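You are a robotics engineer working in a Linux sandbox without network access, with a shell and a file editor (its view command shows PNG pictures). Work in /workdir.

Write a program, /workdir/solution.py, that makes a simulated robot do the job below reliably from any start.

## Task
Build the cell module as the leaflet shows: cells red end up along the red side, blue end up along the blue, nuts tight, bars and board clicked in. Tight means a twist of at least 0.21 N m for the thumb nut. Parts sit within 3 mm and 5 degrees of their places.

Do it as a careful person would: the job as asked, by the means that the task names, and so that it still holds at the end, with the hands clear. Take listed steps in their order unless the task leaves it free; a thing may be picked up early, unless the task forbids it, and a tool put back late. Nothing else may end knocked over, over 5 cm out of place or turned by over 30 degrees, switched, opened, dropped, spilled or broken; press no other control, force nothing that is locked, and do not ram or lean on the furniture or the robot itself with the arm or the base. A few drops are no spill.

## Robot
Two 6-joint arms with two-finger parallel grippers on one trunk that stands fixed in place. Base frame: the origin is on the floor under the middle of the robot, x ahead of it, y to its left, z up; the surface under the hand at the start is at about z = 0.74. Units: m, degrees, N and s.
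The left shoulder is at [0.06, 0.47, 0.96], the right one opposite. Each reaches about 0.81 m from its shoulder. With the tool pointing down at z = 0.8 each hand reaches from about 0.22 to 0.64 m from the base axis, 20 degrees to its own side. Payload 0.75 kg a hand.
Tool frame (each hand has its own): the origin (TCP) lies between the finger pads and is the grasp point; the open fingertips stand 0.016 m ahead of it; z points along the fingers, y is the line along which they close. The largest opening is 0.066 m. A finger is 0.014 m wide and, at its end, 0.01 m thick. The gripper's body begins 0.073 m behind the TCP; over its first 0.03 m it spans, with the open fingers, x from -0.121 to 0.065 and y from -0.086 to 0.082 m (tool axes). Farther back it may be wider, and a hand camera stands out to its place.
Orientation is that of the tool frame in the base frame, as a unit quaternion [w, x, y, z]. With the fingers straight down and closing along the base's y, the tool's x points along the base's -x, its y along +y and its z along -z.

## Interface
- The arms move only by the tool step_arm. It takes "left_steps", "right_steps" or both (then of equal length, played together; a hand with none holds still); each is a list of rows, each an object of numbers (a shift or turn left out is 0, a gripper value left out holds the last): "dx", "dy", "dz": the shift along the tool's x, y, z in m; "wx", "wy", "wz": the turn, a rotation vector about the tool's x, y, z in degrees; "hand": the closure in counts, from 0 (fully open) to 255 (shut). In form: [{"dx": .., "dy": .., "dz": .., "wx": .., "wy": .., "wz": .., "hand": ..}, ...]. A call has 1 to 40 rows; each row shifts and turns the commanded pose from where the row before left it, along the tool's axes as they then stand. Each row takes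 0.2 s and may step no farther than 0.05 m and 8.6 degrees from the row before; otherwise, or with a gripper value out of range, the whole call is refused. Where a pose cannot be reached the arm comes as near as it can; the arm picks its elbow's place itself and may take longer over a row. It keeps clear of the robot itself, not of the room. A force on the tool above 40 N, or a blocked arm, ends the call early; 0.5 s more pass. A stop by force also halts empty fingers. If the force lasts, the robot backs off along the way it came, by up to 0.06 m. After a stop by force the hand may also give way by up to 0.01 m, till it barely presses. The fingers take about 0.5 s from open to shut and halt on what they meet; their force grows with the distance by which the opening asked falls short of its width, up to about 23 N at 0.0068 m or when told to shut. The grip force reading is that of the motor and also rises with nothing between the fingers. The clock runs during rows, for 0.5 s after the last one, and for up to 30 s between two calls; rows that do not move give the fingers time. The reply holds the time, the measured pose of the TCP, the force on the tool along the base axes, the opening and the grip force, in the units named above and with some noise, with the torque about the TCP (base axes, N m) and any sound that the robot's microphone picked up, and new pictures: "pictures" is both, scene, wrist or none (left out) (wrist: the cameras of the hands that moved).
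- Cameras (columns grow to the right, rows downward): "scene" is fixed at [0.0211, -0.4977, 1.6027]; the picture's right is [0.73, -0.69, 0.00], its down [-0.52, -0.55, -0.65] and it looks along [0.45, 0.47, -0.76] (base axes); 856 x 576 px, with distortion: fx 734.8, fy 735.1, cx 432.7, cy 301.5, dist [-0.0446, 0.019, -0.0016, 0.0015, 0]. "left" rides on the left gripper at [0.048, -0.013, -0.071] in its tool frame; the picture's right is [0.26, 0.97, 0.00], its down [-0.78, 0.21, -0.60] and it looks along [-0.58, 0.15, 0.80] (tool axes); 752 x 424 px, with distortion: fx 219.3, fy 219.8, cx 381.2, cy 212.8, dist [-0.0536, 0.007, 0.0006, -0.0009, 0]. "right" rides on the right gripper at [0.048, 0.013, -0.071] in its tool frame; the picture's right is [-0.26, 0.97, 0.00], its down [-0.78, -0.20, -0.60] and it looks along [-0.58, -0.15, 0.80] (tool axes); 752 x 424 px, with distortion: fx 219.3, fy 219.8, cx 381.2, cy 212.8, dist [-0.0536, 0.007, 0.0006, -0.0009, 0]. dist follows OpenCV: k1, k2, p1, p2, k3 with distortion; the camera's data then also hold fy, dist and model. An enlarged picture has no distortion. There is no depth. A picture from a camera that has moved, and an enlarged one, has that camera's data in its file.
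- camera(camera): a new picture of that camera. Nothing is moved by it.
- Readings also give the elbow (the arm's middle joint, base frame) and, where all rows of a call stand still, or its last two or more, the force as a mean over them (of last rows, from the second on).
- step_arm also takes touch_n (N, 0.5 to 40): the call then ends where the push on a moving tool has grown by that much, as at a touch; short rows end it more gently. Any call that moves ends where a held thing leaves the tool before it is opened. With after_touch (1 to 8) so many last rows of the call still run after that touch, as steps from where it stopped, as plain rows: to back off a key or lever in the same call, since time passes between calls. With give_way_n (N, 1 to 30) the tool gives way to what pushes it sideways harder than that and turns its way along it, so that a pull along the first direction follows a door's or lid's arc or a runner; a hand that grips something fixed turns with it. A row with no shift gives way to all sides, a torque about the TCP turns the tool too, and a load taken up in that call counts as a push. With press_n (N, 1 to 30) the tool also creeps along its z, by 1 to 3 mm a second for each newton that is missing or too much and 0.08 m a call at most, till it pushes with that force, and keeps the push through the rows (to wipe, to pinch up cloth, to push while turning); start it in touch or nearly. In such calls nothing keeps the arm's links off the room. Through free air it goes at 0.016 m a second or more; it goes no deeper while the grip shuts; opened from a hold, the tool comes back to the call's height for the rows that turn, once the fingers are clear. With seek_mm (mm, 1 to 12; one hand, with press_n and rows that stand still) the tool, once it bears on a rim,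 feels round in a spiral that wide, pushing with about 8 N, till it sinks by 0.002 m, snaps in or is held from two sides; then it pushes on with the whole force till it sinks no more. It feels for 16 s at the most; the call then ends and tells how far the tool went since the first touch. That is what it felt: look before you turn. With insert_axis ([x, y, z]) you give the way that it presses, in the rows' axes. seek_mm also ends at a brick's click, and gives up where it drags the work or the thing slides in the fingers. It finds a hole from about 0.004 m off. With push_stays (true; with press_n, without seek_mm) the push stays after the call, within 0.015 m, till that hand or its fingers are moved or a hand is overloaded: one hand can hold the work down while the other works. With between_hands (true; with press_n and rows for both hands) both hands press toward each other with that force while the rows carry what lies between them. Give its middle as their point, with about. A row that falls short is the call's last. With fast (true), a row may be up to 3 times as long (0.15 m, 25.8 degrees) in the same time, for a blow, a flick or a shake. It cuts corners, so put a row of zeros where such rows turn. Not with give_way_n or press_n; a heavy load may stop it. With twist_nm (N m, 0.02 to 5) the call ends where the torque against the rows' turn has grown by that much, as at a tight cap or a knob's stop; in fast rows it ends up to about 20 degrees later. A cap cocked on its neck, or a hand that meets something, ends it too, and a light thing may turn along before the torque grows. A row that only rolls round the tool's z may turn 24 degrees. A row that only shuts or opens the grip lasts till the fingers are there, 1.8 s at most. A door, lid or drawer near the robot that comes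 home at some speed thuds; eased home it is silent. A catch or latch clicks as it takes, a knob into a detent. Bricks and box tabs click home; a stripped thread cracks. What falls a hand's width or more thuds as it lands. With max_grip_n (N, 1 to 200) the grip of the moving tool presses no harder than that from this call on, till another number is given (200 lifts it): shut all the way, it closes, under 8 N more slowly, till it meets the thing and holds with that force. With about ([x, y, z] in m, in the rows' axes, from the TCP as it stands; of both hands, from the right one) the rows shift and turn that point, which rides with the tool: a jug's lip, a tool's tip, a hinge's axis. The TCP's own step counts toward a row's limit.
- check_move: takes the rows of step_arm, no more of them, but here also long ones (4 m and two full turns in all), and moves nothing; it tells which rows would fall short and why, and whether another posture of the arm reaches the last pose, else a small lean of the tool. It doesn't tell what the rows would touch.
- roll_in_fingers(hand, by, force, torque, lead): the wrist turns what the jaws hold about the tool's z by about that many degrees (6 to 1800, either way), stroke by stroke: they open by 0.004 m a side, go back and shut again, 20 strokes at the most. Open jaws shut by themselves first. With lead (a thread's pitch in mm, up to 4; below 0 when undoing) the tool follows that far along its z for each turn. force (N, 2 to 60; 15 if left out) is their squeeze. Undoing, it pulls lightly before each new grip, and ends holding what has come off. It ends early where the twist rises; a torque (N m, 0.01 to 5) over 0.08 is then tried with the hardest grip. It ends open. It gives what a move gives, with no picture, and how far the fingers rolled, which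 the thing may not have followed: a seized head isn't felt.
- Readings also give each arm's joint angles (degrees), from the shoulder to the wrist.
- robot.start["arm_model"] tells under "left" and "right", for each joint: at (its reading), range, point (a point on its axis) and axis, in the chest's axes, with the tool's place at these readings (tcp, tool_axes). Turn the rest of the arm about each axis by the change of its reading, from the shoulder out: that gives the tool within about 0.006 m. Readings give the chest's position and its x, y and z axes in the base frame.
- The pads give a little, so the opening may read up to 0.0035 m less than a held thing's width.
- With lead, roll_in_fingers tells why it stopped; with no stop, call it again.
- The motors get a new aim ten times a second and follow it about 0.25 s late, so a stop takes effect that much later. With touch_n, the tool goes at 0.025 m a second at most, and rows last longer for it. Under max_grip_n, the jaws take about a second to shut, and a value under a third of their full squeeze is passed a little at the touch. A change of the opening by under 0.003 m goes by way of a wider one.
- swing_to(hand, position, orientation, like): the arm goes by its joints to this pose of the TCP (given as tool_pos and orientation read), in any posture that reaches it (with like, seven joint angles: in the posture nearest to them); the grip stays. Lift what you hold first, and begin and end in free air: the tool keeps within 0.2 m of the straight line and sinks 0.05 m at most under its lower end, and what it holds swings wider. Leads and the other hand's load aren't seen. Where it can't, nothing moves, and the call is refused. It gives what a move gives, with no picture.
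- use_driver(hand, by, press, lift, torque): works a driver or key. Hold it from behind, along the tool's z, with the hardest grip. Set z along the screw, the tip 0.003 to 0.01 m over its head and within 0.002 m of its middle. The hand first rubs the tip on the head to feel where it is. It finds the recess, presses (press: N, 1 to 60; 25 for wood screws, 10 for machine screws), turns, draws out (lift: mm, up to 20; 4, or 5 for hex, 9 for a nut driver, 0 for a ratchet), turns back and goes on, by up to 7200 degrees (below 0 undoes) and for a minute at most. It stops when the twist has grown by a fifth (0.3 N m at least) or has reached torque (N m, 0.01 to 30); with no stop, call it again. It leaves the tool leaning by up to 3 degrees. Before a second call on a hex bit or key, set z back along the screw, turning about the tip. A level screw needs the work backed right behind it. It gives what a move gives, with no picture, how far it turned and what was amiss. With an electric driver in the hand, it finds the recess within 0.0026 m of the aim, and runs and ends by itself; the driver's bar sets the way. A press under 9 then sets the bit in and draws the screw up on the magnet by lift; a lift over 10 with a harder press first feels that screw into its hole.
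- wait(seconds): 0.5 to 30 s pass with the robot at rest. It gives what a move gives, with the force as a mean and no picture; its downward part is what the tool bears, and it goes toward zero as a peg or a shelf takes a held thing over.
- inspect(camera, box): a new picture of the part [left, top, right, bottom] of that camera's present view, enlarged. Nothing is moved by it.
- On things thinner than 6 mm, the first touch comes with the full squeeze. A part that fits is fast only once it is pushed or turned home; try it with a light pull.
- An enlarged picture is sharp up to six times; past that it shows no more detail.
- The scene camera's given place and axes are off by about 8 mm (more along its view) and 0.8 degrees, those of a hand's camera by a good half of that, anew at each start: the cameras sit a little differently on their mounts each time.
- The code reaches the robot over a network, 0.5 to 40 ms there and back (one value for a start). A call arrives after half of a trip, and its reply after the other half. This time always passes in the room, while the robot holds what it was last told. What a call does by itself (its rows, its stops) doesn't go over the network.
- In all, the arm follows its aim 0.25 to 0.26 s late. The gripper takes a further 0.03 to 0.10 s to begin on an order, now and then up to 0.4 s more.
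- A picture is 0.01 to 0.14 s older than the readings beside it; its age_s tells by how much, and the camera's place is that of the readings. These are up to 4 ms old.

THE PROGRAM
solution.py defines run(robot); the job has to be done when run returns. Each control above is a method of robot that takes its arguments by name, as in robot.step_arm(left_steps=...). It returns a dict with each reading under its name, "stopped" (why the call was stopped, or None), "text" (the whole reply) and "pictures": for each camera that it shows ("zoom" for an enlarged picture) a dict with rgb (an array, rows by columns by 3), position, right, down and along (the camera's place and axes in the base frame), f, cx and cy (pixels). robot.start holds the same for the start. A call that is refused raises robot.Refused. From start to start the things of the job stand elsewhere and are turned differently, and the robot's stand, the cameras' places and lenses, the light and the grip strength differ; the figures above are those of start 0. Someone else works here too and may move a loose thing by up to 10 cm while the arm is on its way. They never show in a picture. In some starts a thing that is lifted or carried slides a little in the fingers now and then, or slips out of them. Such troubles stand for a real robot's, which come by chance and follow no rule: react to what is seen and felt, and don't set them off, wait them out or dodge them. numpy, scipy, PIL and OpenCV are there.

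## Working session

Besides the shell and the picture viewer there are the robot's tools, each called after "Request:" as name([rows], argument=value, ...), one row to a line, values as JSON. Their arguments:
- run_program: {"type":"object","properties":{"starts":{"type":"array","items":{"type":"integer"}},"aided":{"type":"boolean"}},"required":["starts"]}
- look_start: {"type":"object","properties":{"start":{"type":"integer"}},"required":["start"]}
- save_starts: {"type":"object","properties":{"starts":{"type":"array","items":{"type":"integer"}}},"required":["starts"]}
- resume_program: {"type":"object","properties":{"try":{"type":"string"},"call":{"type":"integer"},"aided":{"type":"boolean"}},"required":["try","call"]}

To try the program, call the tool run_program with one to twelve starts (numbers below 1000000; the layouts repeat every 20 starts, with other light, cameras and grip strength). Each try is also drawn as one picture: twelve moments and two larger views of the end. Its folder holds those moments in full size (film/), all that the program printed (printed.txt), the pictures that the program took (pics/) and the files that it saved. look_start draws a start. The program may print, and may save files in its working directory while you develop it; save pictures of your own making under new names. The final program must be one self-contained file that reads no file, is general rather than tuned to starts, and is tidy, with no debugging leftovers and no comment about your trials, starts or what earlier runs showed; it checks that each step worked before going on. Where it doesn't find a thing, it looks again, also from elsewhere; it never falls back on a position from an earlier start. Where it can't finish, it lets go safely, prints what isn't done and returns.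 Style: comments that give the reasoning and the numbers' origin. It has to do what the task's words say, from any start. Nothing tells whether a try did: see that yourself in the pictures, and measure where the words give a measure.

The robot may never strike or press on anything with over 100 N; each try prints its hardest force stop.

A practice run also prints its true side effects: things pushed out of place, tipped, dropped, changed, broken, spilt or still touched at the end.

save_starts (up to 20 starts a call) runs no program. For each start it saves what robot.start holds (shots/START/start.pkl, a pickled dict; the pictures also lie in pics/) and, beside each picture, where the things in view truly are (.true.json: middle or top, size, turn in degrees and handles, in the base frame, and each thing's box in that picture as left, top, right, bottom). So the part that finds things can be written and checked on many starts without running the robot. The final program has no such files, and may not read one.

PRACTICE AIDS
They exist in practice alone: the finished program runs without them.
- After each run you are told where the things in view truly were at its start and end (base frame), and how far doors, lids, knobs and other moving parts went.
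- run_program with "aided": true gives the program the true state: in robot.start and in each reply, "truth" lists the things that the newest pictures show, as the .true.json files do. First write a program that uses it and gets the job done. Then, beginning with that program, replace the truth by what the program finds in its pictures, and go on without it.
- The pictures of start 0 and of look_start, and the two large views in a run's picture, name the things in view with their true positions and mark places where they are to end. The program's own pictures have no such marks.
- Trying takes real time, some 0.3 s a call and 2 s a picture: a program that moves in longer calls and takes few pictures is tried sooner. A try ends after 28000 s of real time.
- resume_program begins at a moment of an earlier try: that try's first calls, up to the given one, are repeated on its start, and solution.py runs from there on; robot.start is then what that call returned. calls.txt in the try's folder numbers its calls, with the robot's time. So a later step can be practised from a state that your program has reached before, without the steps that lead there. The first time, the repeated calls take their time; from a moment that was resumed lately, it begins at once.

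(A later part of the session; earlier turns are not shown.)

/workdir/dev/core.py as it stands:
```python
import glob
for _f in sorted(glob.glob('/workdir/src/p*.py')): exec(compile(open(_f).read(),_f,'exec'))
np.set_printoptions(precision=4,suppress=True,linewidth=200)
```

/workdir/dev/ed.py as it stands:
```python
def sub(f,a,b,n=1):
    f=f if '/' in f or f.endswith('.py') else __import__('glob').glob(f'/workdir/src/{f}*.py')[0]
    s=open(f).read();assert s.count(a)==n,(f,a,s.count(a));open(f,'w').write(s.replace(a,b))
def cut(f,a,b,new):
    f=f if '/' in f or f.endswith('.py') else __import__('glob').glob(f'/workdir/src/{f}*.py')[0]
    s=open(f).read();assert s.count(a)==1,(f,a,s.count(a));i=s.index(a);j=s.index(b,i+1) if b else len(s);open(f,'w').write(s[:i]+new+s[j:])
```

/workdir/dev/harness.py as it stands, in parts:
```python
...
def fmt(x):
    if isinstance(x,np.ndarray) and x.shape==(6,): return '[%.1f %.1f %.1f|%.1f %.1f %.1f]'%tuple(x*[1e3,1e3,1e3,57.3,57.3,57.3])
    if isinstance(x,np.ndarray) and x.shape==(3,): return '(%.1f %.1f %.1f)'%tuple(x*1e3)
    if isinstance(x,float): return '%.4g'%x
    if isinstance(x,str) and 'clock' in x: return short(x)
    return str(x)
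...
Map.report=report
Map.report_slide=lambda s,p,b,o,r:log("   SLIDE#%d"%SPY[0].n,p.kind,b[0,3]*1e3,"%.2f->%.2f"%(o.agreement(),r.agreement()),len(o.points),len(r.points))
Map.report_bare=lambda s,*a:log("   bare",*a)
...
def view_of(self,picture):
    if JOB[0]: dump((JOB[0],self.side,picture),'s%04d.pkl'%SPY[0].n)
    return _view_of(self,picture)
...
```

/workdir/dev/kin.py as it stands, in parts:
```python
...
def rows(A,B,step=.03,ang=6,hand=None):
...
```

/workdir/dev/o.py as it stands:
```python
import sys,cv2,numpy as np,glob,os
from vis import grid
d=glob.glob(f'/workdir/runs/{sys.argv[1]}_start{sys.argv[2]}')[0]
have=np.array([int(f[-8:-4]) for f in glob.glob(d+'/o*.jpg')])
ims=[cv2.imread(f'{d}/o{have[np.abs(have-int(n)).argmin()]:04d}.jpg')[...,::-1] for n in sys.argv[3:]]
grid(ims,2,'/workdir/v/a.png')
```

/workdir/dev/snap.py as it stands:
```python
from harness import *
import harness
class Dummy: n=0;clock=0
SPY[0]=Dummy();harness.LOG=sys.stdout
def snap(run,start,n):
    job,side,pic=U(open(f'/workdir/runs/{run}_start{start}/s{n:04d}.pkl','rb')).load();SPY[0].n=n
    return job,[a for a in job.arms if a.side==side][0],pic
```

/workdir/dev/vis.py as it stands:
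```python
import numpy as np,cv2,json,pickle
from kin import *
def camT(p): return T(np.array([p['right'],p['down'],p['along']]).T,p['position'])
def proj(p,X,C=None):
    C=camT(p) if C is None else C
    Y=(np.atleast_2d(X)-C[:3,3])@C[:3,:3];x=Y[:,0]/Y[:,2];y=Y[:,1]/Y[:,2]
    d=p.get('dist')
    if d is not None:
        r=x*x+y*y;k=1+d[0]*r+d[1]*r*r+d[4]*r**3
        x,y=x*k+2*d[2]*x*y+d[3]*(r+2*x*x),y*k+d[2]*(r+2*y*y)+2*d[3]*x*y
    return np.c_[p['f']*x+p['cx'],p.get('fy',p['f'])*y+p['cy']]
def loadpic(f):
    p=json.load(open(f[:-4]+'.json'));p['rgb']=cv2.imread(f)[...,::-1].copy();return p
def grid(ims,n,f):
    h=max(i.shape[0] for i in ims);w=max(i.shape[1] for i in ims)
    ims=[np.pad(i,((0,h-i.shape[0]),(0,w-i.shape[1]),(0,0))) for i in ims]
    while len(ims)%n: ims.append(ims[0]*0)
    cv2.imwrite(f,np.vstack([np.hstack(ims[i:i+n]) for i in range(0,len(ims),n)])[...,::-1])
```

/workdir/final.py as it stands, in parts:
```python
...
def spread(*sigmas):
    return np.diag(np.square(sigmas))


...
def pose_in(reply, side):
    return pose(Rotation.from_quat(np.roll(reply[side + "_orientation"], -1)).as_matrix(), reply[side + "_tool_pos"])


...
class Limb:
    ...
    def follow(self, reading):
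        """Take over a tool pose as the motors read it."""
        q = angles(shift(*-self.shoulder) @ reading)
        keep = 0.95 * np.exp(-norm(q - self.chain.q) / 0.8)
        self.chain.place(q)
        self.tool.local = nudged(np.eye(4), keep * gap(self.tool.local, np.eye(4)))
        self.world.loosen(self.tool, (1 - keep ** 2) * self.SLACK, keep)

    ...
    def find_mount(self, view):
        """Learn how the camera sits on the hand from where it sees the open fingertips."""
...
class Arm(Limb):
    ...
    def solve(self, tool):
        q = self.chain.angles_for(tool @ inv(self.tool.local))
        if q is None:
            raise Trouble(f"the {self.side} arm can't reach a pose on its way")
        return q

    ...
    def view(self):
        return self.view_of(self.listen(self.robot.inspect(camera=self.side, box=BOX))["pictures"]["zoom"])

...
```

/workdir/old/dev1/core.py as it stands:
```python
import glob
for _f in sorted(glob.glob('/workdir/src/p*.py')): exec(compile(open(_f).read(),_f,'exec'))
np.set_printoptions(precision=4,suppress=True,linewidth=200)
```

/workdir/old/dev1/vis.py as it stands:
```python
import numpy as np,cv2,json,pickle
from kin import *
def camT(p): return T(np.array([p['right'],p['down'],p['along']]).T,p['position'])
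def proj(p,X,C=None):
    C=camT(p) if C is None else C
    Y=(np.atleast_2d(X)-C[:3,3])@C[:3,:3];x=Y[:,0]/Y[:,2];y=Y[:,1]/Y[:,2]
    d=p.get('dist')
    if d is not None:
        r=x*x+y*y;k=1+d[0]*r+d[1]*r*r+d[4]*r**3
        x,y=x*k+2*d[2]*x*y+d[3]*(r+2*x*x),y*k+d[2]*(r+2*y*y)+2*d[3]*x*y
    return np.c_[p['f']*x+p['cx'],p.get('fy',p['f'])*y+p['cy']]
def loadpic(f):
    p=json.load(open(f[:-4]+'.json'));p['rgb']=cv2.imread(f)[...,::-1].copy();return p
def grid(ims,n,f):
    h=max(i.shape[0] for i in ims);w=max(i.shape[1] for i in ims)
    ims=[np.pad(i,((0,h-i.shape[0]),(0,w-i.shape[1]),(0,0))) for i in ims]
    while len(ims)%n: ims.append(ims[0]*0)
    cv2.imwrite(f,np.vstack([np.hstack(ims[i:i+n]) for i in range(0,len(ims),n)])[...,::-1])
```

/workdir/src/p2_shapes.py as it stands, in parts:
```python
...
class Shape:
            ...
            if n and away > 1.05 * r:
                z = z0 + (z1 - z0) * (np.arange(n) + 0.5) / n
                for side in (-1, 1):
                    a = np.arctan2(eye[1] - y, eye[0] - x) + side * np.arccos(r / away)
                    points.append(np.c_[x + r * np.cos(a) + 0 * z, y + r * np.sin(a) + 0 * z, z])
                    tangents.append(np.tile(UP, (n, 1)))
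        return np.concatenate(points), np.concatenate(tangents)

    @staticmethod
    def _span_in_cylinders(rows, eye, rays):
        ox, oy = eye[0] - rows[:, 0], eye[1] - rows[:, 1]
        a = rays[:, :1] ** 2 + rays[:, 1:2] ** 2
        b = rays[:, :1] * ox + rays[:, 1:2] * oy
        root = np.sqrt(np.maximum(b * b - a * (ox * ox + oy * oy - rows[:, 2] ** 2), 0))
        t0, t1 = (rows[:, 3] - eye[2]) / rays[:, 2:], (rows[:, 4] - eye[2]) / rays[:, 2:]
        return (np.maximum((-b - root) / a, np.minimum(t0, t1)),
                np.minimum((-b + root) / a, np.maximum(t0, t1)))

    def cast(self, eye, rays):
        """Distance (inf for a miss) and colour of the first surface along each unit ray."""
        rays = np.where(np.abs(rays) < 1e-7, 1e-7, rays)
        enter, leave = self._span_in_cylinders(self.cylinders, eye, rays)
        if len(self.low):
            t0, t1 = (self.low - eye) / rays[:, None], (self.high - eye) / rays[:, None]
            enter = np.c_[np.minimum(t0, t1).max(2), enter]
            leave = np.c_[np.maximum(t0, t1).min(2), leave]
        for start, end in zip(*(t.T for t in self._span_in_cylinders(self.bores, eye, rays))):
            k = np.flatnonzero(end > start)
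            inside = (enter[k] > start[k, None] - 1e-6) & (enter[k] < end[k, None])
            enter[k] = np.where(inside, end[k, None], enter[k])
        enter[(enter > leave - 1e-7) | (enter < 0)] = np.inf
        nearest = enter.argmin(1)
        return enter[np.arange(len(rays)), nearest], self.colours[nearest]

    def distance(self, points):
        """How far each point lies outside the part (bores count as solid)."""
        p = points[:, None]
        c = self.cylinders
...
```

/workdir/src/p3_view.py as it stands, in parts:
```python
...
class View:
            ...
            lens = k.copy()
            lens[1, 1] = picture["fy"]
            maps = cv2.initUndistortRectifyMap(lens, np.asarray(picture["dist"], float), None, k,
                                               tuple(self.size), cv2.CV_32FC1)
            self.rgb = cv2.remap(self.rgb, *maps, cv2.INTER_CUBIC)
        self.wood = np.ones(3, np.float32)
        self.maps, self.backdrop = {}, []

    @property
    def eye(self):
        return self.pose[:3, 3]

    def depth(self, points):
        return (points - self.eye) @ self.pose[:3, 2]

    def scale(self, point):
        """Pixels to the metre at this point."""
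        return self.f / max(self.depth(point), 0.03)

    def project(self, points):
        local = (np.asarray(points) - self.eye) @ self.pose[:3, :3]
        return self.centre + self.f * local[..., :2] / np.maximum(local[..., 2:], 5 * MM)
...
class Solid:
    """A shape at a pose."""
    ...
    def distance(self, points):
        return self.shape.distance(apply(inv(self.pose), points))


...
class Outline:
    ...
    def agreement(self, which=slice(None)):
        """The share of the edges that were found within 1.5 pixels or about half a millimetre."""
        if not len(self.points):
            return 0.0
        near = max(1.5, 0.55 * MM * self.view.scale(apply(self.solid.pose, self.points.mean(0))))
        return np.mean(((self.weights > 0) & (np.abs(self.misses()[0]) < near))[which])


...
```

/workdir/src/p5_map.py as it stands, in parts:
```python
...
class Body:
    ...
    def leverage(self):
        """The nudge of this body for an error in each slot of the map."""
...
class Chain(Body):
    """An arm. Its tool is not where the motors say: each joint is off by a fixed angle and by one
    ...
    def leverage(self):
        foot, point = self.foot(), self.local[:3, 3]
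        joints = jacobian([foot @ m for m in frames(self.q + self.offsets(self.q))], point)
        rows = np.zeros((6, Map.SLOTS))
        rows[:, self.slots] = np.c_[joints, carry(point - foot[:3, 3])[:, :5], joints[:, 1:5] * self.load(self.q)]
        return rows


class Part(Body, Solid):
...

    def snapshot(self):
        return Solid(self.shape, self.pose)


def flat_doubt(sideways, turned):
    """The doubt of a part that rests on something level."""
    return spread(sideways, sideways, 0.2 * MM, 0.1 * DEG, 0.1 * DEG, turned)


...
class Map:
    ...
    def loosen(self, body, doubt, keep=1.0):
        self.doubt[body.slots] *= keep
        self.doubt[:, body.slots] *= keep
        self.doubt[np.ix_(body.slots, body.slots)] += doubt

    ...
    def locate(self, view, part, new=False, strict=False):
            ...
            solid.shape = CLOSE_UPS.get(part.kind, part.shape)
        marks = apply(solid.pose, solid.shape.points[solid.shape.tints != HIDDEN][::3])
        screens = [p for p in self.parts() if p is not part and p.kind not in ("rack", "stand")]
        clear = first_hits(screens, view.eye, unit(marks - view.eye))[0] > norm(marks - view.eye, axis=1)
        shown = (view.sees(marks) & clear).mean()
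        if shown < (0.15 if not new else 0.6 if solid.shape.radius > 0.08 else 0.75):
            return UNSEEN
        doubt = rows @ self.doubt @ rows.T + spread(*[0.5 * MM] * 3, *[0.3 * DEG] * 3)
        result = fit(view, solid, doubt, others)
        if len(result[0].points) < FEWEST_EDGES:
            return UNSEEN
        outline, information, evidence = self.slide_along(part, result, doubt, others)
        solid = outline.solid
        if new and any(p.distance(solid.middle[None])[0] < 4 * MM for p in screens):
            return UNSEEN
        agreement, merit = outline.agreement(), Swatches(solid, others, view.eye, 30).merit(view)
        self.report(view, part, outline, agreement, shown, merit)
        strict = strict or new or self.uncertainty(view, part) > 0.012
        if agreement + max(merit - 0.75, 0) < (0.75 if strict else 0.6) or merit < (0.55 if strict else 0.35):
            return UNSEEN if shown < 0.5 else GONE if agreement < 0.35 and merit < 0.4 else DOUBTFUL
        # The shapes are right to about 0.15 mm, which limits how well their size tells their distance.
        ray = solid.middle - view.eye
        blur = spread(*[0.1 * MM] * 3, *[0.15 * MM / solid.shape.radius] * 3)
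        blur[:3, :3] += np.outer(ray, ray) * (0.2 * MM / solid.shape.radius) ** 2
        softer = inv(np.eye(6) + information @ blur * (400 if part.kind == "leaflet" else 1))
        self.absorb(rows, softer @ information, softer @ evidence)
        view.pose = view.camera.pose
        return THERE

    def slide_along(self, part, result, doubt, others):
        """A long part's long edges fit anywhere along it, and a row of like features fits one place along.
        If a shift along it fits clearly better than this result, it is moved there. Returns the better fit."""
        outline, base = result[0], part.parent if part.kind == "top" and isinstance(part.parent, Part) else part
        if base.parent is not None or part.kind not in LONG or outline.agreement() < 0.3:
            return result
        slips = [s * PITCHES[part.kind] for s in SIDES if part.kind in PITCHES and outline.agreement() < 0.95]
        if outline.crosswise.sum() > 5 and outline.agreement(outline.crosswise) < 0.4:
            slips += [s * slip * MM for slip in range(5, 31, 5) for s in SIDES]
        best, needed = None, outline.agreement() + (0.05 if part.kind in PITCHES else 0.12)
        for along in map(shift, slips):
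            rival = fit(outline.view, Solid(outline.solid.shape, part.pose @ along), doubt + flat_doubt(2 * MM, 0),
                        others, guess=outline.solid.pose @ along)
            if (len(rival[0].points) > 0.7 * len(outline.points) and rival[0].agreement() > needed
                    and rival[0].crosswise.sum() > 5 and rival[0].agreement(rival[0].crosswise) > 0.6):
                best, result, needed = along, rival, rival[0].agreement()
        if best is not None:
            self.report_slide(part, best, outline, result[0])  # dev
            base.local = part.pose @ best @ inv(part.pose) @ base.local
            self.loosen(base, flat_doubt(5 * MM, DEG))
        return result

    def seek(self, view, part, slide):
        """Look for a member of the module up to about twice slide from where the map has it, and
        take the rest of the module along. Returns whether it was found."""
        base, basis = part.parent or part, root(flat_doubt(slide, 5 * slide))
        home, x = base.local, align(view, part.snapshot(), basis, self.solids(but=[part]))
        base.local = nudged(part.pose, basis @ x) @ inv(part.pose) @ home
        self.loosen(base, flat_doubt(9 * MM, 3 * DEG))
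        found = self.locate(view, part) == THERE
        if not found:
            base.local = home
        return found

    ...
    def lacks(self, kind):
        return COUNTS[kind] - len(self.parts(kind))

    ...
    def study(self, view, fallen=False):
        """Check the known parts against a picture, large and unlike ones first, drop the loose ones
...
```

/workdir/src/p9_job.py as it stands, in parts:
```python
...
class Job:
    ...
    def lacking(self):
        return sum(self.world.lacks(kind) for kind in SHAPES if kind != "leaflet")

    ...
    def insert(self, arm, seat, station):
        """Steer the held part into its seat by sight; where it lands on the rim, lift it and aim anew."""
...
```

View /workdir/v/a.png

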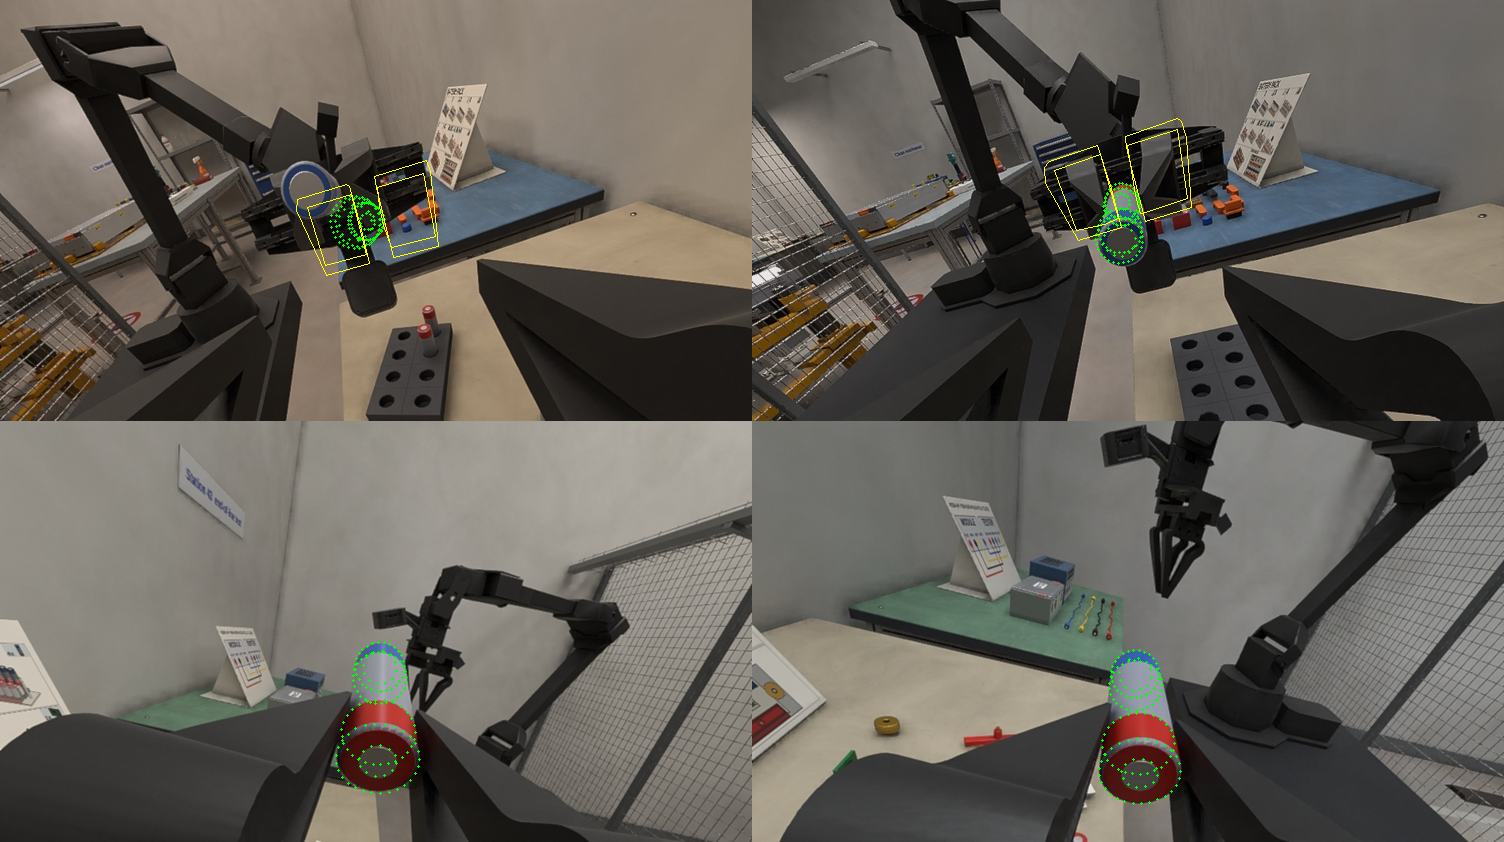

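```bash
cd /workdir; head -22 runs/022_start24/log.txt | cut -c1-250; python dev/o.py 022 24 5 7 9 11 13 16;  cd dev; cat > /tmp/q.py <<'EOF'
import sys;sys.path.insert(0,'/workdir/dev')
from snap import *
import glob
for f in sorted(glob.glob('/workdir/runs/022_start24/s00*.pkl'))[:16]:
    n=int(f[-8:-4]);job,arm,pic=snap('022',24,n);a=job.arms[1];c=a.chain
    print(n,arm.side,(c.errors/np.sqrt(np.diag(Chain.DOUBT))).round(1),fmt(gap(a.camera.local,a.mount)))
EOF
python /tmp/q.py
```

```text
   look#5 9 +leaflet=0.79/0.84/0.6 +holder=0.98/0.99/0.9 +top=0.99/1.00/0.8 +strip=1.00/1.00/1.0 +red bar=1.00/0.98/1.0 +board=0.97/0.91/1.0 +nut=1.00/1.00/1.0 +cell=1.00/0.93/0.9 
   look#7 7 +nut=1.00/1.00/1.0 
   look#9 4 +blue bar=1.00/1.00/1.0 
   look#20 4 +rack=0.72/0.87/0.6 +cell=0.98/0.90/0.8 +cell=0.91/0.93/0.8 +cell=0.76/0.92/1.0 
   look#22 8 rack=0.42/0.66/0.9 rack=0.46/0.68/0.9 +rack=0.79/0.83/0.9 +cell=0.96/0.95/1.0 +cell=0.96/0.89/1.0 +cell=0.96/0.95/1.0 +cell=0.87/0.97/1.0 ('GONE', ['rack'])
CHECKPOINT 24
24 t=77 fetch strip left -16 cost 4.288 (362.6 -85.9 762.1)
32 t=92 took strip [3.3 -0.7 -2.2|-0.1 0.7 -0.1] 0.0244
   look#34 3 strip=1.00/1.00/0.7 
CHECKPOINT 34
34 t=94 deliver left -16 2.981 inf
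   look#38 3 strip=1.00/0.96/0.8 
   look#40 3 strip=1.00/0.99/0.7 
41 t=111 above [-0.0 -1.3 20.1|0.2 -0.0 -0.0]
46 t=115 sunk [3.0 -1.5 13.3|-0.6 -0.6 0.0] 0
   look#48 2 strip=1.00/0.86/0.8 
48 t=116 seen [2.6 -1.5 13.4|-0.3 0.1 -0.1]
   look#51 3 strip=1.00/1.00/0.8 
52 t=122 above [0.9 1.2 21.0|-0.1 -0.1 0.3]
62 t=129 sunk [-0.2 0.8 -0.7|0.2 -0.1 0.1] 0
   look#64 2 strip=0.99/0.97/0.6 
64 t=130 seen [-0.5 0.4 -0.3|0.5 0.2 -0.0]
5 right [0. 0. 0. 0. 0. 0. 0. 0. 0. 0. 0. 0. 0. 0. 0.] [0.0 0.0 0.0|0.0 0.0 0.0]
7 right [-0.2 -0.1  0.1  0.   0.1  1.4  0.   0.  -0.1  0.1 -0.   0.1 -0.   0.  -0. ] [-0.7 1.6 -0.5|-0.1 -0.0 0.1]
9 right [ 0.5 -0.7 -0.8 -0.7  0.5  1.   0.   0.  -2.3  0.7  2.6  1.2  0.4 -0.5  0.1] [-1.4 1.7 -1.0|0.1 0.5 0.1]
11 right [ 0.1 -1.2 -1.6 -0.5  0.8  1.1  0.   0.  -2.7 -0.4  1.8 -0.1  0.2 -0.5 -0.2] [-1.1 1.2 -1.1|-0.2 0.4 0.1]
13 right [ 0.4 -1.3 -1.2 -0.5  0.6  1.   0.   0.  -2.  -0.5  1.6 -0.5  0.1 -0.9  0.4] [-0.9 1.5 -1.0|-0.2 0.2 0.0]
16 left [-0.3 -1.4 -1.6 -0.4  0.9  1.   0.   0.  -2.7 -0.4  1.3 -0.9  0.2 -1.5  0.8] [-0.6 1.7 -0.9|-0.2 0.1 0.0]
18 left [-0.6 -1.4 -2.  -0.4  1.1  1.  -0.6  0.3 -3.2 -0.5  1.3 -0.8  0.3 -1.4  0.9] [-0.6 1.7 -1.0|-0.1 0.1 0.0]
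20 left [-0.3 -1.4 -2.  -0.4  1.1  1.  -0.9  0.1 -3.2 -0.6  1.4 -0.7  0.3 -1.4  0.9] [-0.7 1.8 -1.0|-0.1 0.1 0.0]
22 left [-0.3 -1.4 -2.  -0.4  1.1  1.  -0.9  0.2 -3.3 -0.6  1.4 -0.7  0.3 -1.4  0.9] [-0.7 1.8 -1.0|-0.1 0.1 0.0]
24 left [-0.3 -1.4 -2.  -0.4  1.1  1.  -0.9  0.1 -3.3 -0.6  1.4 -0.7  0.3 -1.4  0.9] [-0.7 1.8 -1.0|-0.1 0.1 0.0]
27 left [-0.2 -1.4 -2.  -0.4  1.1  1.  -1.   0.  -3.3 -0.6  1.3 -0.7  0.2 -1.4  0.9] [-0.7 1.8 -1.0|-0.1 0.1 0.0]
29 left [-0.2 -1.5 -2.1 -0.4  1.2  1.  -1.   0.  -3.4 -0.6  1.4 -0.7  0.3 -1.5  0.9] [-0.7 1.8 -1.0|-0.1 0.1 0.0]
34 left [-0.2 -1.5 -2.1 -0.4  1.2  1.  -0.9  0.  -3.4 -0.6  1.4 -0.7  0.3 -1.5  0.9] [-0.7 1.8 -1.0|-0.1 0.1 0.0]
38 left [-0.2 -1.5 -2.1 -0.4  1.2  1.  -0.9  0.  -3.4 -0.6  1.4 -0.7  0.3 -1.5  0.9] [-0.7 1.8 -1.0|-0.1 0.1 0.0]
40 left [-0.2 -1.5 -2.1 -0.4  1.2  1.  -0.9 -0.  -3.4 -0.6  1.4 -0.7  0.3 -1.5  0.9] [-0.7 1.8 -1.0|-0.1 0.1 0.0]
48 left [-0.2 -1.5 -2.1 -0.4  1.2  1.  -0.9 -0.  -3.5 -0.6  1.4 -0.7  0.3 -1.5  0.9] [-0.7 1.8 -1.0|-0.1 0.1 0.0]
```

View /workdir/v/a.png

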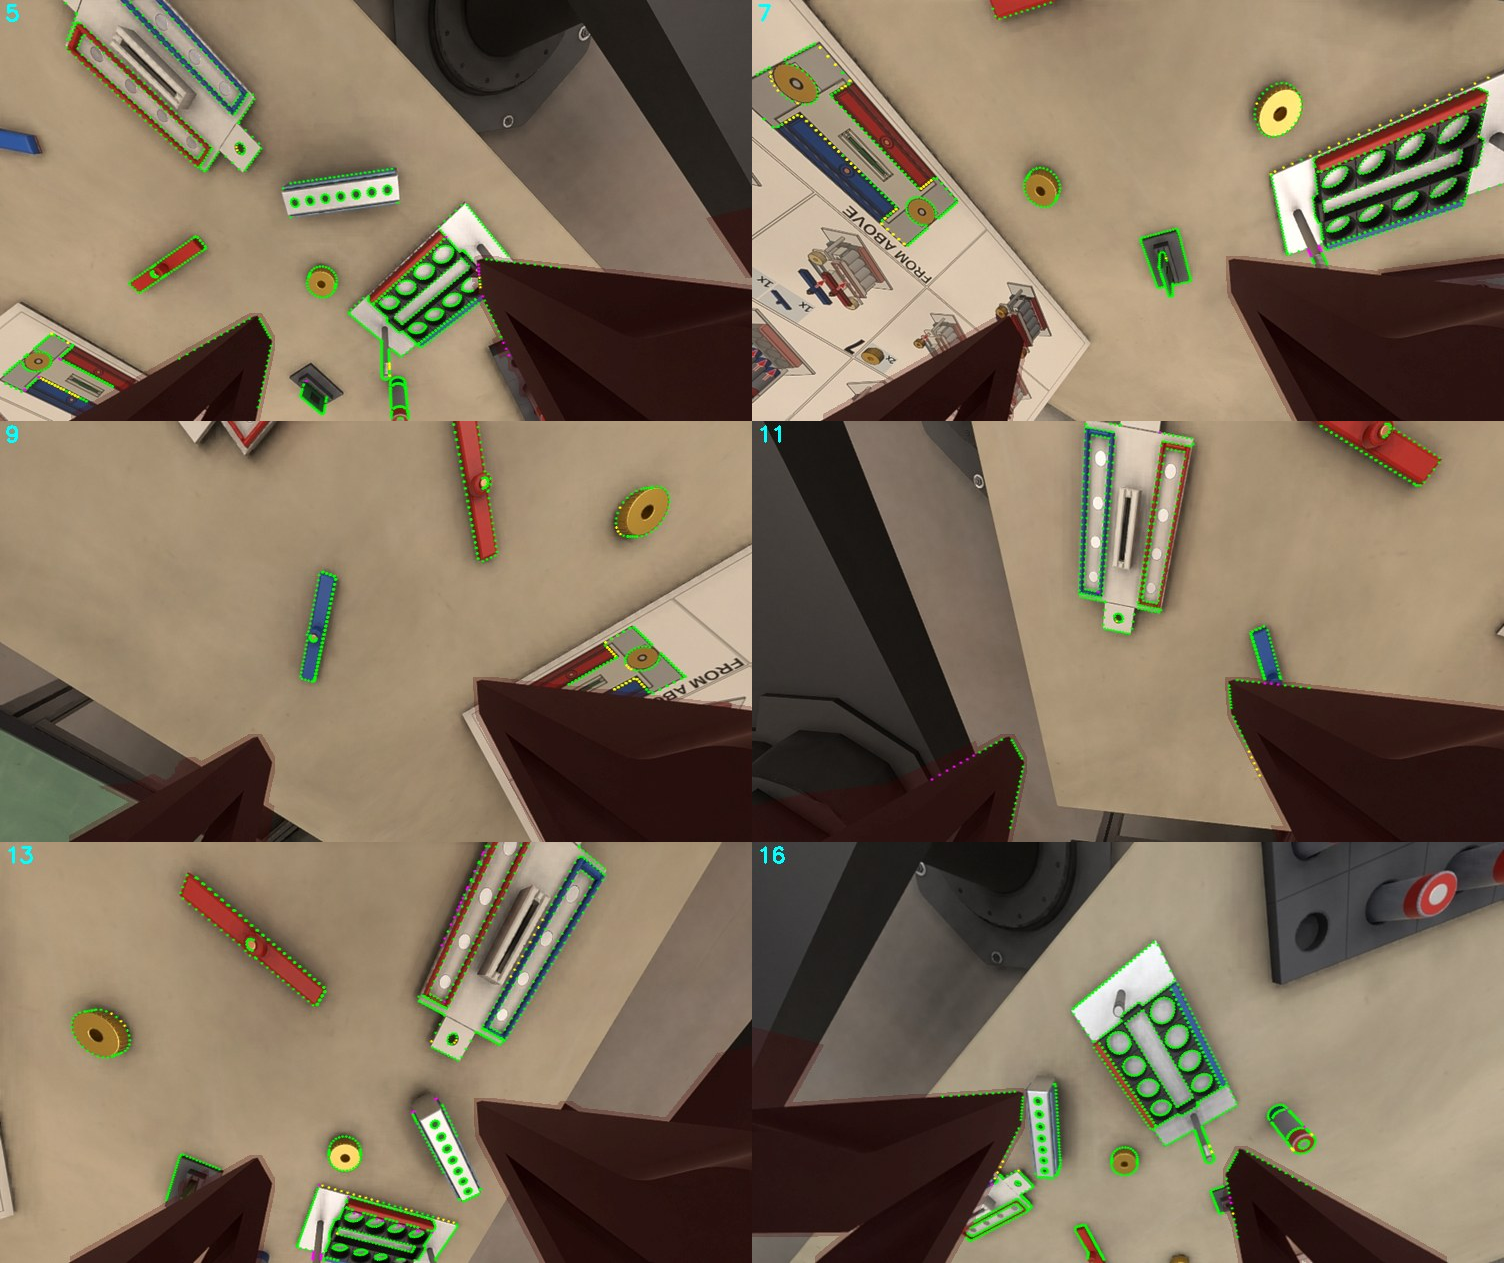

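```bash
cd /workdir/dev; cat > t12.py <<'EOF'
"""innovation per absorb: t12.py run start n..."""
from snap import *
import glob
os.chdir('/tmp');cur=[None];OUT=[]
_l=Map.locate
def locate(self,view,part,**k): cur[0]=part;return _l(self,view,part,**k)
Map.locate=locate
_a=Map.absorb
def absorb(self,rows,I,e):
    P=rows@self.doubt@rows.T;x=P@inv(np.eye(6)+I@P)@e
    prior=x@np.linalg.pinv(P)@x
    z=np.linalg.pinv(I,1e-9)@e;chi=z@inv(np.eye(6)+I@P)@I@z
    OUT.append((getattr(cur[0],'kind','fingers'),prior,chi,x));_a(self,rows,I,e)
Map.absorb=absorb
if __name__=='__main__':
  run,start=sys.argv[1:3]
  for n in map(int,sys.argv[3:]):
    job,arm,pic=snap(run,start,n);v=arm.view_of(pic);cur[0]=None
    if n in(5,11): arm.find_mount(v)
    job.world.study(v,n>25)
    for k,p,c,x in OUT: print('   ',k,'%.1f %.1f'%(p,c),fmt(x))
    OUT.clear()
EOF
python t12.py 022 24 5 7 9 11 13 | cut -c1-150
```

```text
   look#5 9 +leaflet=0.79/0.84/0.6 +holder=0.98/0.99/0.9 +top=0.99/1.00/0.8 +strip=1.00/1.00/1.0 +red bar=1.00/0.98/1.0 +board=0.97/0.91/1.0 +nut=1.00
    fingers 0.2 0.6 [1.0 -1.6 -0.4|-0.0 -0.1 -0.0]
    leaflet 49.9 80.0 [-8.6 15.6 27.3|6.0 1.2 -15.2]
    holder 46.6 49.5 [19.0 13.3 -46.7|-5.6 -0.9 6.9]
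    top 2.8 3.7 [-1.2 1.3 3.1|-0.6 0.2 1.6]
    strip 2.4 9.9 [0.6 0.5 -0.1|0.1 -0.5 1.6]
    red bar 0.4 2.4 [2.3 0.2 -0.2|-0.0 0.0 -1.4]
    board 0.3 1.5 [2.9 -0.4 -0.2|-0.0 0.0 0.0]
    nut 0.1 11.1 [0.7 1.3 -0.1|-0.0 0.0 -0.7]
    cell 0.9 4.1 [-0.2 3.0 -0.2|0.1 0.2 -0.2]
   look#7 7 +nut=1.00/1.00/1.0 
    holder 4.7 6.0 [-0.5 11.4 5.4|0.8 0.9 0.5]
    leaflet 16.5 27.3 [11.9 -3.1 2.5|-0.1 -0.2 -2.0]
    red bar 10.5 11.0 [-1.7 -2.4 0.7|-0.0 0.0 -0.2]
    board 13.1 33.1 [-0.9 -1.1 -1.0|0.1 0.2 0.5]
    stand 1.0 2.7 [-0.5 -0.3 -0.4|-0.1 0.1 -0.4]
    nut 23.2 34.9 [-0.5 -1.4 -0.3|0.2 0.1 0.3]
    nut 0.2 3.3 [-1.6 0.5 0.2|-0.0 -0.0 0.0]
   look#9 4 +blue bar=1.00/1.00/1.0 
    leaflet 1.8 13.9 [-0.2 -1.5 -1.8|-0.1 0.3 -0.6]
    red bar 4.1 8.6 [-3.4 -1.0 -1.4|0.1 0.4 -0.1]
    nut 10.2 11.1 [-0.6 0.4 -3.0|-0.1 0.3 -0.1]
    blue bar 1.9 12.9 [-2.7 0.6 -0.7|0.0 0.1 -3.3]
    fingers 0.4 1.2 [-0.2 -0.1 -0.1|0.0 0.0 -0.0]
    top 3.5 4.1 [3.0 1.8 -0.3|0.3 -0.3 0.1]
    red bar 3.1 3.9 [-0.2 -0.6 -1.0|-0.0 0.0 -0.1]
    blue bar 2.9 6.2 [0.9 -0.2 -0.0|-0.0 -0.1 0.1]
    holder 6.0 15.0 [0.5 2.3 -0.9|0.1 -0.2 0.0]
    top 3.0 6.1 [0.2 0.2 1.2|-0.2 0.1 0.0]
    strip 4.5 9.9 [0.0 -0.5 -0.4|0.0 -0.2 -0.0]
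    red bar 2.5 7.2 [0.4 -0.1 0.3|-0.0 -0.1 -0.0]
    stand 1.3 2.0 [-0.3 0.0 -0.3|-0.0 0.1 0.1]
    nut 6.7 20.8 [0.0 -0.4 -0.3|-0.0 0.0 -0.2]
    nut 1.2 2.4 [0.1 0.0 0.4|-0.0 -0.1 -0.1]
```

```bash
cd /workdir; cat > /tmp/e.py <<'EOF'
from ed import *
cut('p5','''        # The shapes are right to about 0.15 mm''','''        view.pose = view.camera.pose
        return THERE''','''        # The shapes are right to about 0.15 mm, which limits how well their size tells their distance.
        ray = solid.middle - view.eye
        blur = spread(*[0.1 * MM] * 3, *[0.15 * MM / solid.shape.radius] * 3)
        blur[:3, :3] += np.outer(ray, ray) * (0.2 * MM / solid.shape.radius) ** 2
        softer = inv(np.eye(6) + information @ blur)
        information, evidence = softer @ information, softer @ evidence
        # A first guess at a part's place, or a place that it has left, says nothing about the arm;
        # nor does the leaflet, whose print and lean are known only roughly.
        if part.kind == "leaflet":
            self.loosen(part, flat_doubt(0.01, 3 * DEG), keep=0)
            rows = part.leverage()
        elif part.parent is None and (new or self.surprise(rows, information, evidence) > 25):
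            self.loosen(part, flat_doubt(0.02, 10 * DEG))
        self.absorb(rows, information, evidence)
''')
sub('p5','''    def absorb(self''','''    def surprise(self, rows, information, evidence):
        """The square of how many spreads the map would have to move for this evidence."""
        doubt = rows @ self.doubt @ rows.T
        pull = np.linalg.solve(np.eye(len(rows)) + information @ doubt, evidence)
        return pull @ doubt @ pull

    def absorb(self''')
EOF
PYTHONPATH=dev python /tmp/e.py; cd dev; python t12.py 022 24 5 | cut -c1-150; cat > t13.py <<'EOF'
"""replay the survey of each start with the current code; report the calibration's size"""
from snap import *
import glob,io
os.chdir('/tmp');harness.show=lambda v:None
S=[]
_s=Map.surprise
def sur(self,*a): r=_s(self,*a);S.append(r);return r
Map.surprise=sur
for d in sorted(glob.glob('/workdir/runs/02[12]_start*'))[int(sys.argv[1])::2]:
    run,start=d.split('/')[-1].split('_start');fs=sorted(glob.glob(d+'/s00*.pkl'))[:10];job=None;S.clear();harness.LOG=io.StringIO()
    for k,f in enumerate(fs):
        old,oarm,pic=snap(run,start,int(f[-8:-4]))
        job=job or old;arm=[a for a in job.arms if a.side==oarm.side][0]
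        for a,b in zip(job.arms,old.arms): a.follow(pose_in(oarm.reply,a.side));a.opening=b.opening
        v=arm.view_of(pic)
        if k%5 in(0,3): arm.find_mount(v)
        job.world.study(v)
    last=snap(run,start,int(sorted(glob.glob(d+'/s0*.pkl'))[-1][-8:-4]))[0]
    f=lambda j:' '.join('%.1f'%np.abs(a.chain.errors/np.sqrt(np.diag(Chain.DOUBT))).max() for a in j.arms)
    print(run,start,'new',f(job),'old',f(old),'last',f(last),'lack',job.lacking(),[k for k in SHAPES if job.world.lacks(k)],'surprise',np.sort(S)[-4:].round(),flush=True)
EOF
(python t13.py 0 > /tmp/a0.txt 2>&1 & python t13.py 1 > /tmp/a1.txt 2>&1; wait); cat /tmp/a0.txt /tmp/a1.txt
```

```text
   look#5 9 +leaflet=0.79/0.84/0.6 +holder=0.98/0.98/0.9 +top=0.99/1.00/0.8 +strip=0.89/1.00/1.0 +red bar=1.00/0.97/1.0 +board=1.00/0.87/1.0 +nut=1.00
    fingers 0.2 0.6 [1.0 -1.6 -0.4|-0.0 -0.1 -0.0]
    leaflet 85.5 121.1 [47.1 16.3 0.0|0.1 0.0 -23.2]
    holder 0.3 0.3 [-0.6 -1.5 1.3|0.2 0.6 -4.6]
    top 0.5 2.1 [-1.7 -0.2 0.9|-0.2 -0.2 -1.3]
    strip 0.2 0.9 [-0.6 -0.7 -0.2|0.0 -0.2 -1.3]
    red bar 0.4 3.6 [1.1 0.0 0.2|-0.0 -0.2 -3.2]
    board 0.2 1.4 [3.6 -0.0 -0.1|-0.0 0.0 4.1]
    nut 0.0 0.5 [-1.5 1.0 -0.0|-0.0 -0.0 -1.7]
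    cell 0.2 2.1 [0.5 2.8 -0.2|0.0 0.1 -2.2]
021 10 new 1.5 1.3 old 1.5 1.3 last 1.5 1.3 lack 0 [] surprise [ 4.  4.  4. 10.]
021 12 new 1.2 0.9 old 1.2 1.0 last 1.2 1.0 lack 0 [] surprise [5. 5. 5. 7.]
021 15 new 1.1 1.8 old 0.9 1.8 last 1.5 1.8 lack 0 [] surprise [ 6.  6. 11. 13.]
021 4 new 0.7 0.7 old 0.9 0.7 last 1.2 1.0 lack 0 [] surprise [4. 4. 4. 4.]
021 8 new 0.6 0.8 old 0.7 0.8 last 0.8 0.9 lack 0 [] surprise [4. 4. 4. 7.]
022 21 new 0.8 0.7 old 0.8 0.7 last 1.2 0.7 lack 0 [] surprise [5. 5. 7. 7.]
022 23 new 2.8 1.2 old 2.9 1.2 last 2.8 1.2 lack 0 [] surprise [ 8.  9. 16. 22.]
022 25 new 1.3 1.3 old 0.9 0.6 last 1.0 0.9 lack 0 [] surprise [ 5.  7. 13. 27.]
022 28 new 1.1 1.1 old 0.9 0.9 last 1.2 1.4 lack 0 [] surprise [ 6.  7.  8. 11.]
022 36 new 1.5 1.9 old 0.8 1.8 last 1.1 1.9 lack 1 ['cell'] surprise [4. 4. 6. 7.]
022 38 new 1.4 0.7 old 1.4 0.7 last 1.4 0.9 lack 0 [] surprise [4. 6. 6. 9.]
021 11 new 1.7 1.7 old 1.5 1.2 last 1.6 1.4 lack 0 [] surprise [ 4.  4.  6. 12.]
021 13 new 1.1 1.3 old 0.9 1.2 last 1.0 1.0 lack 0 [] surprise [7. 8. 8. 9.]
021 2 new 0.7 1.1 old 0.7 1.1 last 0.9 0.7 lack 0 [] surprise [5. 6. 6. 7.]
021 7 new 0.6 0.5 old 0.6 1.6 last 0.6 0.7 lack 0 [] surprise [ 6.  7.  9. 15.]
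021 9 new 1.3 1.2 old 1.3 1.2 last 1.3 1.3 lack 0 [] surprise [6. 6. 7. 9.]
022 22 new 0.7 0.7 old 0.8 0.6 last 0.7 1.2 lack 0 [] surprise [3. 4. 7. 7.]
022 24 new 0.9 0.8 old 1.1 3.3 last 1.1 3.6 lack 0 [] surprise [4. 4. 5. 7.]
022 26 new 0.9 1.7 old 0.9 1.7 last 1.1 1.8 lack 0 [] surprise [ 8.  9. 11. 12.]
022 34 new 1.2 1.5 old 0.7 1.5 last 1.1 1.5 lack 0 [] surprise [ 4.  4.  5. 17.]
022 37 new 0.9 0.9 old 0.9 1.0 last 1.2 1.0 lack 1 ['cell'] surprise [4. 4. 5. 7.]
022 39 new 0.7 0.8 old 0.5 0.8 last 0.4 0.8 lack 1 ['strip'] surprise [5. 6. 8. 8.]
```

```bash
cd /workdir; for s in 25 36 39 37 22 34; do echo == $s; grep -B4 -A3 "no longer" runs/022_start$s/log.txt | grep -v CHECK | cut -c1-170; done; head -12 runs/022_start39/log.txt | cut -c1-220; cd dev; python t12.py 022 23 16 18 20 22 24 | cut -c1-150 | awk '$2>7 || /look/'
```

```text
== 25
24 t=78 fetch strip left 24 cost 6.392 (570.4 24.7 762.1)
   SLIDE#29 strip -13.33 0.73->0.99 128 132
   look#29 2 strip=0.06/0.32/1.0 +strip=0.99/0.98/0.8 ('GONE', ['strip'])
29 t=88 TROUBLE the strip was no longer where it had been seen
30 t=92 fetch strip left 46 cost 10.04 (579.0 -27.8 762.1)
38 t=103 took strip [3.5 -0.8 1.2|0.2 0.5 -0.2] 0.0245
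   look#40 6 strip=0.93/0.89/0.8 red bar=0.66/0.77/0.9 
== 36
42 t=143 searched []
42 t=143 fetch strip left 24 cost 6.262 (596.4 130.7 762.3)
   SLIDE#47 strip 13.33 0.84->1.00 117 112
   look#47 1 strip=0.00/0.22/1.0 +strip=1.00/0.91/0.8 ('GONE', ['strip'])
47 t=153 TROUBLE the strip was no longer where it had been seen
48 t=156 fetch strip left 0 cost 1.264 (536.5 181.1 762.1)
56 t=166 took strip [-0.9 0.7 -0.3|-0.1 0.1 -0.3] 0.0246
   look#58 1 strip=0.97/0.91/0.6 
== 39
   look#44 7 +strip=0.78/0.55/1.0 
44 t=142 searched []
44 t=142 fetch strip left 0 cost 12.87 (278.1 639.3 751.0)
   look#47 0 strip=0.00/0.10/1.0 ('GONE', ['strip'])
47 t=154 TROUBLE the strip was no longer where it had been seen
   look#58 6 cell=0.66/0.88/1.0 
   SLIDE#62 strip 13.33 0.65->0.78 108 108
   look#62 6 cell=1.00/0.45/1.0 +strip=0.78/0.51/1.0 +strip=0.78/0.49/1.0 
== 37
371 t=618 fetch top right 0 cost 1.476 (365.7 -388.4 756.0)
   look#376 5 holder=0.68/0.96/0.2 
   look#378 2 top=0.01/0.22/0.8 top=0.01/0.19/0.8 +top=0.94/0.97/0.7 ('GONE', ['top'])
378 t=635 TROUBLE the top was no longer where it had been seen
379 t=639 fetch top right 0 cost 2.158 (319.6 -463.7 755.9)
387 t=654 took top [-0.6 0.2 -0.2|-0.3 -0.3 0.0] 0.0507
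   look#389 1 top=0.96/0.91/0.7 
== 22
564 t=950 left [0.5 -1.3 0.4|-0.6 -0.8 0.0] verdict 3 0
564 t=950 fetch top right 0 cost 0.4005 (433.5 -319.6 756.0)
   look#570 0 top=0.00/0.17/0.9 ('GONE', ['top'])
570 t=962 TROUBLE the top was no longer where it had been seen
   look#573 11 +top=0.99/1.00/1.0 
573 t=967 searched []
573 t=967 fetch top right 0 cost 0.3924 (358.9 -377.7 755.9)
== 34
396 t=690 fetch top right 0 cost 0.4507 (334.3 -404.4 756.3)
   SLIDE#402 top -25 0.46->0.95 261 220
   look#402 1 top=0.07/0.34/0.8 +top=0.95/1.00/0.8 ('GONE', ['top'])
402 t=704 TROUBLE the top was no longer where it had been seen
403 t=707 fetch top right 0 cost 0.3874 (358.1 -330.9 755.7)
   SLIDE#406 top -10 0.51->0.98 315 315
411 t=719 took top [-0.3 0.3 0.8|0.0 0.0 0.1] 0.0505
   look#5 10 +holder=0.99/0.98/1.0 +rack=1.00/0.88/0.6 +red bar=0.99/1.00/1.0 +blue bar=1.00/0.98/1.0 +board=1.00/0.98/1.0 +nut=0.97/1.01/1.0 +nut=0.98/1.01/1.0 +cell=0.98/0.93/1.0 +cell=1.00/0.94/0.9 
   look#7 6 board=0.63/0.98/1.0 +leaflet=0.80/0.88/1.0 
   look#9 3 leaflet=0.67/0.89/0.6 
   look#11 3 +top=0.95/0.96/1.0 
   look#13 10 leaflet=0.62/0.83/0.4 nut=0.67/0.67/1.0 
   look#16 13 +cell=0.93/0.93/1.0 +cell=1.00/0.92/0.8 +cell=0.97/0.95/1.0 +cell=0.95/0.92/1.0 
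   look#18 6 cell=0.65/0.83/1.0 
   look#22 6 cell=0.92/0.47/1.0 +cell=0.97/0.92/1.0 +cell=0.96/0.97/1.0 
CHECKPOINT 24
   look#31 4 leaflet=0.68/0.88/0.7 
   look#35 10 leaflet=0.56/0.85/0.4 
   look#40 6 cell=0.69/0.87/1.0 
   SLIDE#16 holder 30 0.55->0.95 462 385
   SLIDE#16 blue bar 5 0.57->1.00 93 88
   look#16 11 strip=0.10/0.24/0.5 
    holder 11.2 11.2 [47.5 42.9 -20.8|5.4 -5.2 -3.2]
    blue bar 11.8 22.3 [-20.6 -13.5 1.7|-0.2 -0.0 -1.0]
    nut 23.4 25.1 [-13.9 -9.3 -0.5|0.1 0.1 -0.2]
    red bar 0.7 5.0 [-0.4 -0.1 -0.4|-0.0 0.1 0.0]
   look#22 2 +cell=0.92/0.97/1.0 +cell=0.76/0.98/1.0 
```

```bash
cd /workdir; cat > /tmp/e.py <<'EOF'
from ed import *
cut('p5','''    def slide_along(''','''    def seek(''','''    @staticmethod
    def best_fit(view, part, shape, doubt, others):
        """A long part's long edges fit anywhere along it, and a row of like features fits one place along;
        so where the first fit leaves doubt, shifts along the part are tried as well."""
        best = outline, _, _ = fit(view, Solid(shape, part.pose), doubt, others)
        if part.kind not in LONG or part.base.parent is not None or outline.agreement() < 0.3:
            return best
        slips = [s * PITCHES[part.kind] for s in SIDES if part.kind in PITCHES and outline.agreement() < 0.95]
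        if outline.crosswise.sum() > 5 and outline.agreement(outline.crosswise) < 0.4:
            slips += [s * slip * MM for slip in range(5, 31, 5) for s in SIDES]
        needed = outline.agreement() + (0.05 if part.kind in PITCHES else 0.12)
        for along in map(shift, slips):
            rival, information, evidence = fit(view, Solid(shape, part.pose @ along), doubt + flat_doubt(2 * MM, 0),
                                               others, guess=outline.solid.pose @ along)
            if (len(rival.points) > 0.7 * len(outline.points) and rival.agreement() > needed
                    and rival.crosswise.sum() > 5 and rival.agreement(rival.crosswise) > 0.6):
                best = rival, information, evidence + information @ gap(part.pose @ along, part.pose)
                needed = rival.agreement()
                Map.report_slide(part, along, outline, rival)  # dev
        return best

''')
cut('p5','''        result = fit(view, solid, doubt, others)
''','''        if new and any(''','''        outline, information, evidence = self.best_fit(view, part, solid.shape, doubt, others)
        if len(outline.points) < FEWEST_EDGES:
            return UNSEEN
        solid = outline.solid
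''')
sub('p5','''        elif part.parent is None and (new or self.surprise(rows, information, evidence) > 25):
            self.loosen(part, flat_doubt(0.02, 10 * DEG))
''','''        elif part.base.parent is None and (new or self.surprise(rows, information, evidence) > 25):
            self.loosen(part.base, flat_doubt(0.02, 10 * DEG))
''')
sub('p5','''    def snapshot(self):''','''    @property
    def base(self):
        """A seated top hides the holder, and stands in for it."""
        return self.parent if self.kind == "top" and isinstance(self.parent, Part) else self

    def snapshot(self):''')
sub('p5','''        base, basis = part.parent or part, root''','''        base, basis = part.base, root''')
sub('dev/harness.py','Map.report_slide=lambda s,p,b,o,r','Map.report_slide=lambda p,b,o,r')
EOF
PYTHONPATH=dev python /tmp/e.py; cd dev; python t12.py 022 23 16 | cut -c1-150; cd ..; python dev/o.py 022 39 16 22 24 44 58 62
```

```text
   SLIDE#16 holder 10 0.55->0.92 462 403
   SLIDE#16 holder 15 0.55->0.95 462 387
   SLIDE#16 holder 30 0.55->0.95 462 385
    holder 10.2 10.4 [23.9 24.3 -20.9|5.3 -5.2 -3.2]
    rack 6.7 7.7 [-3.8 2.1 4.8|0.6 0.3 0.1]
    strip 1.7 5.3 [0.1 -0.2 0.2|-0.1 -0.1 -0.3]
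    blue bar 2.8 15.6 [0.5 0.1 -2.0|0.2 -0.0 0.1]
    nut 3.3 6.6 [0.3 0.1 0.7|-0.0 -0.3 0.0]
    cell 4.4 8.1 [0.1 0.7 -0.4|-0.1 -0.0 -0.2]
    cell 0.7 2.6 [0.0 0.2 -0.2|-0.0 0.0 0.0]
    cell 0.3 4.3 [0.1 0.2 -0.1|-0.0 0.0 -0.5]
    cell 1.1 6.8 [-0.2 0.3 0.1|-0.0 0.0 -0.3]
    cell 1.6 3.3 [0.0 -0.2 0.4|0.0 -0.1 -0.2]
    cell 1.9 5.8 [-0.0 0.6 -0.0|-0.0 0.1 -0.8]
```

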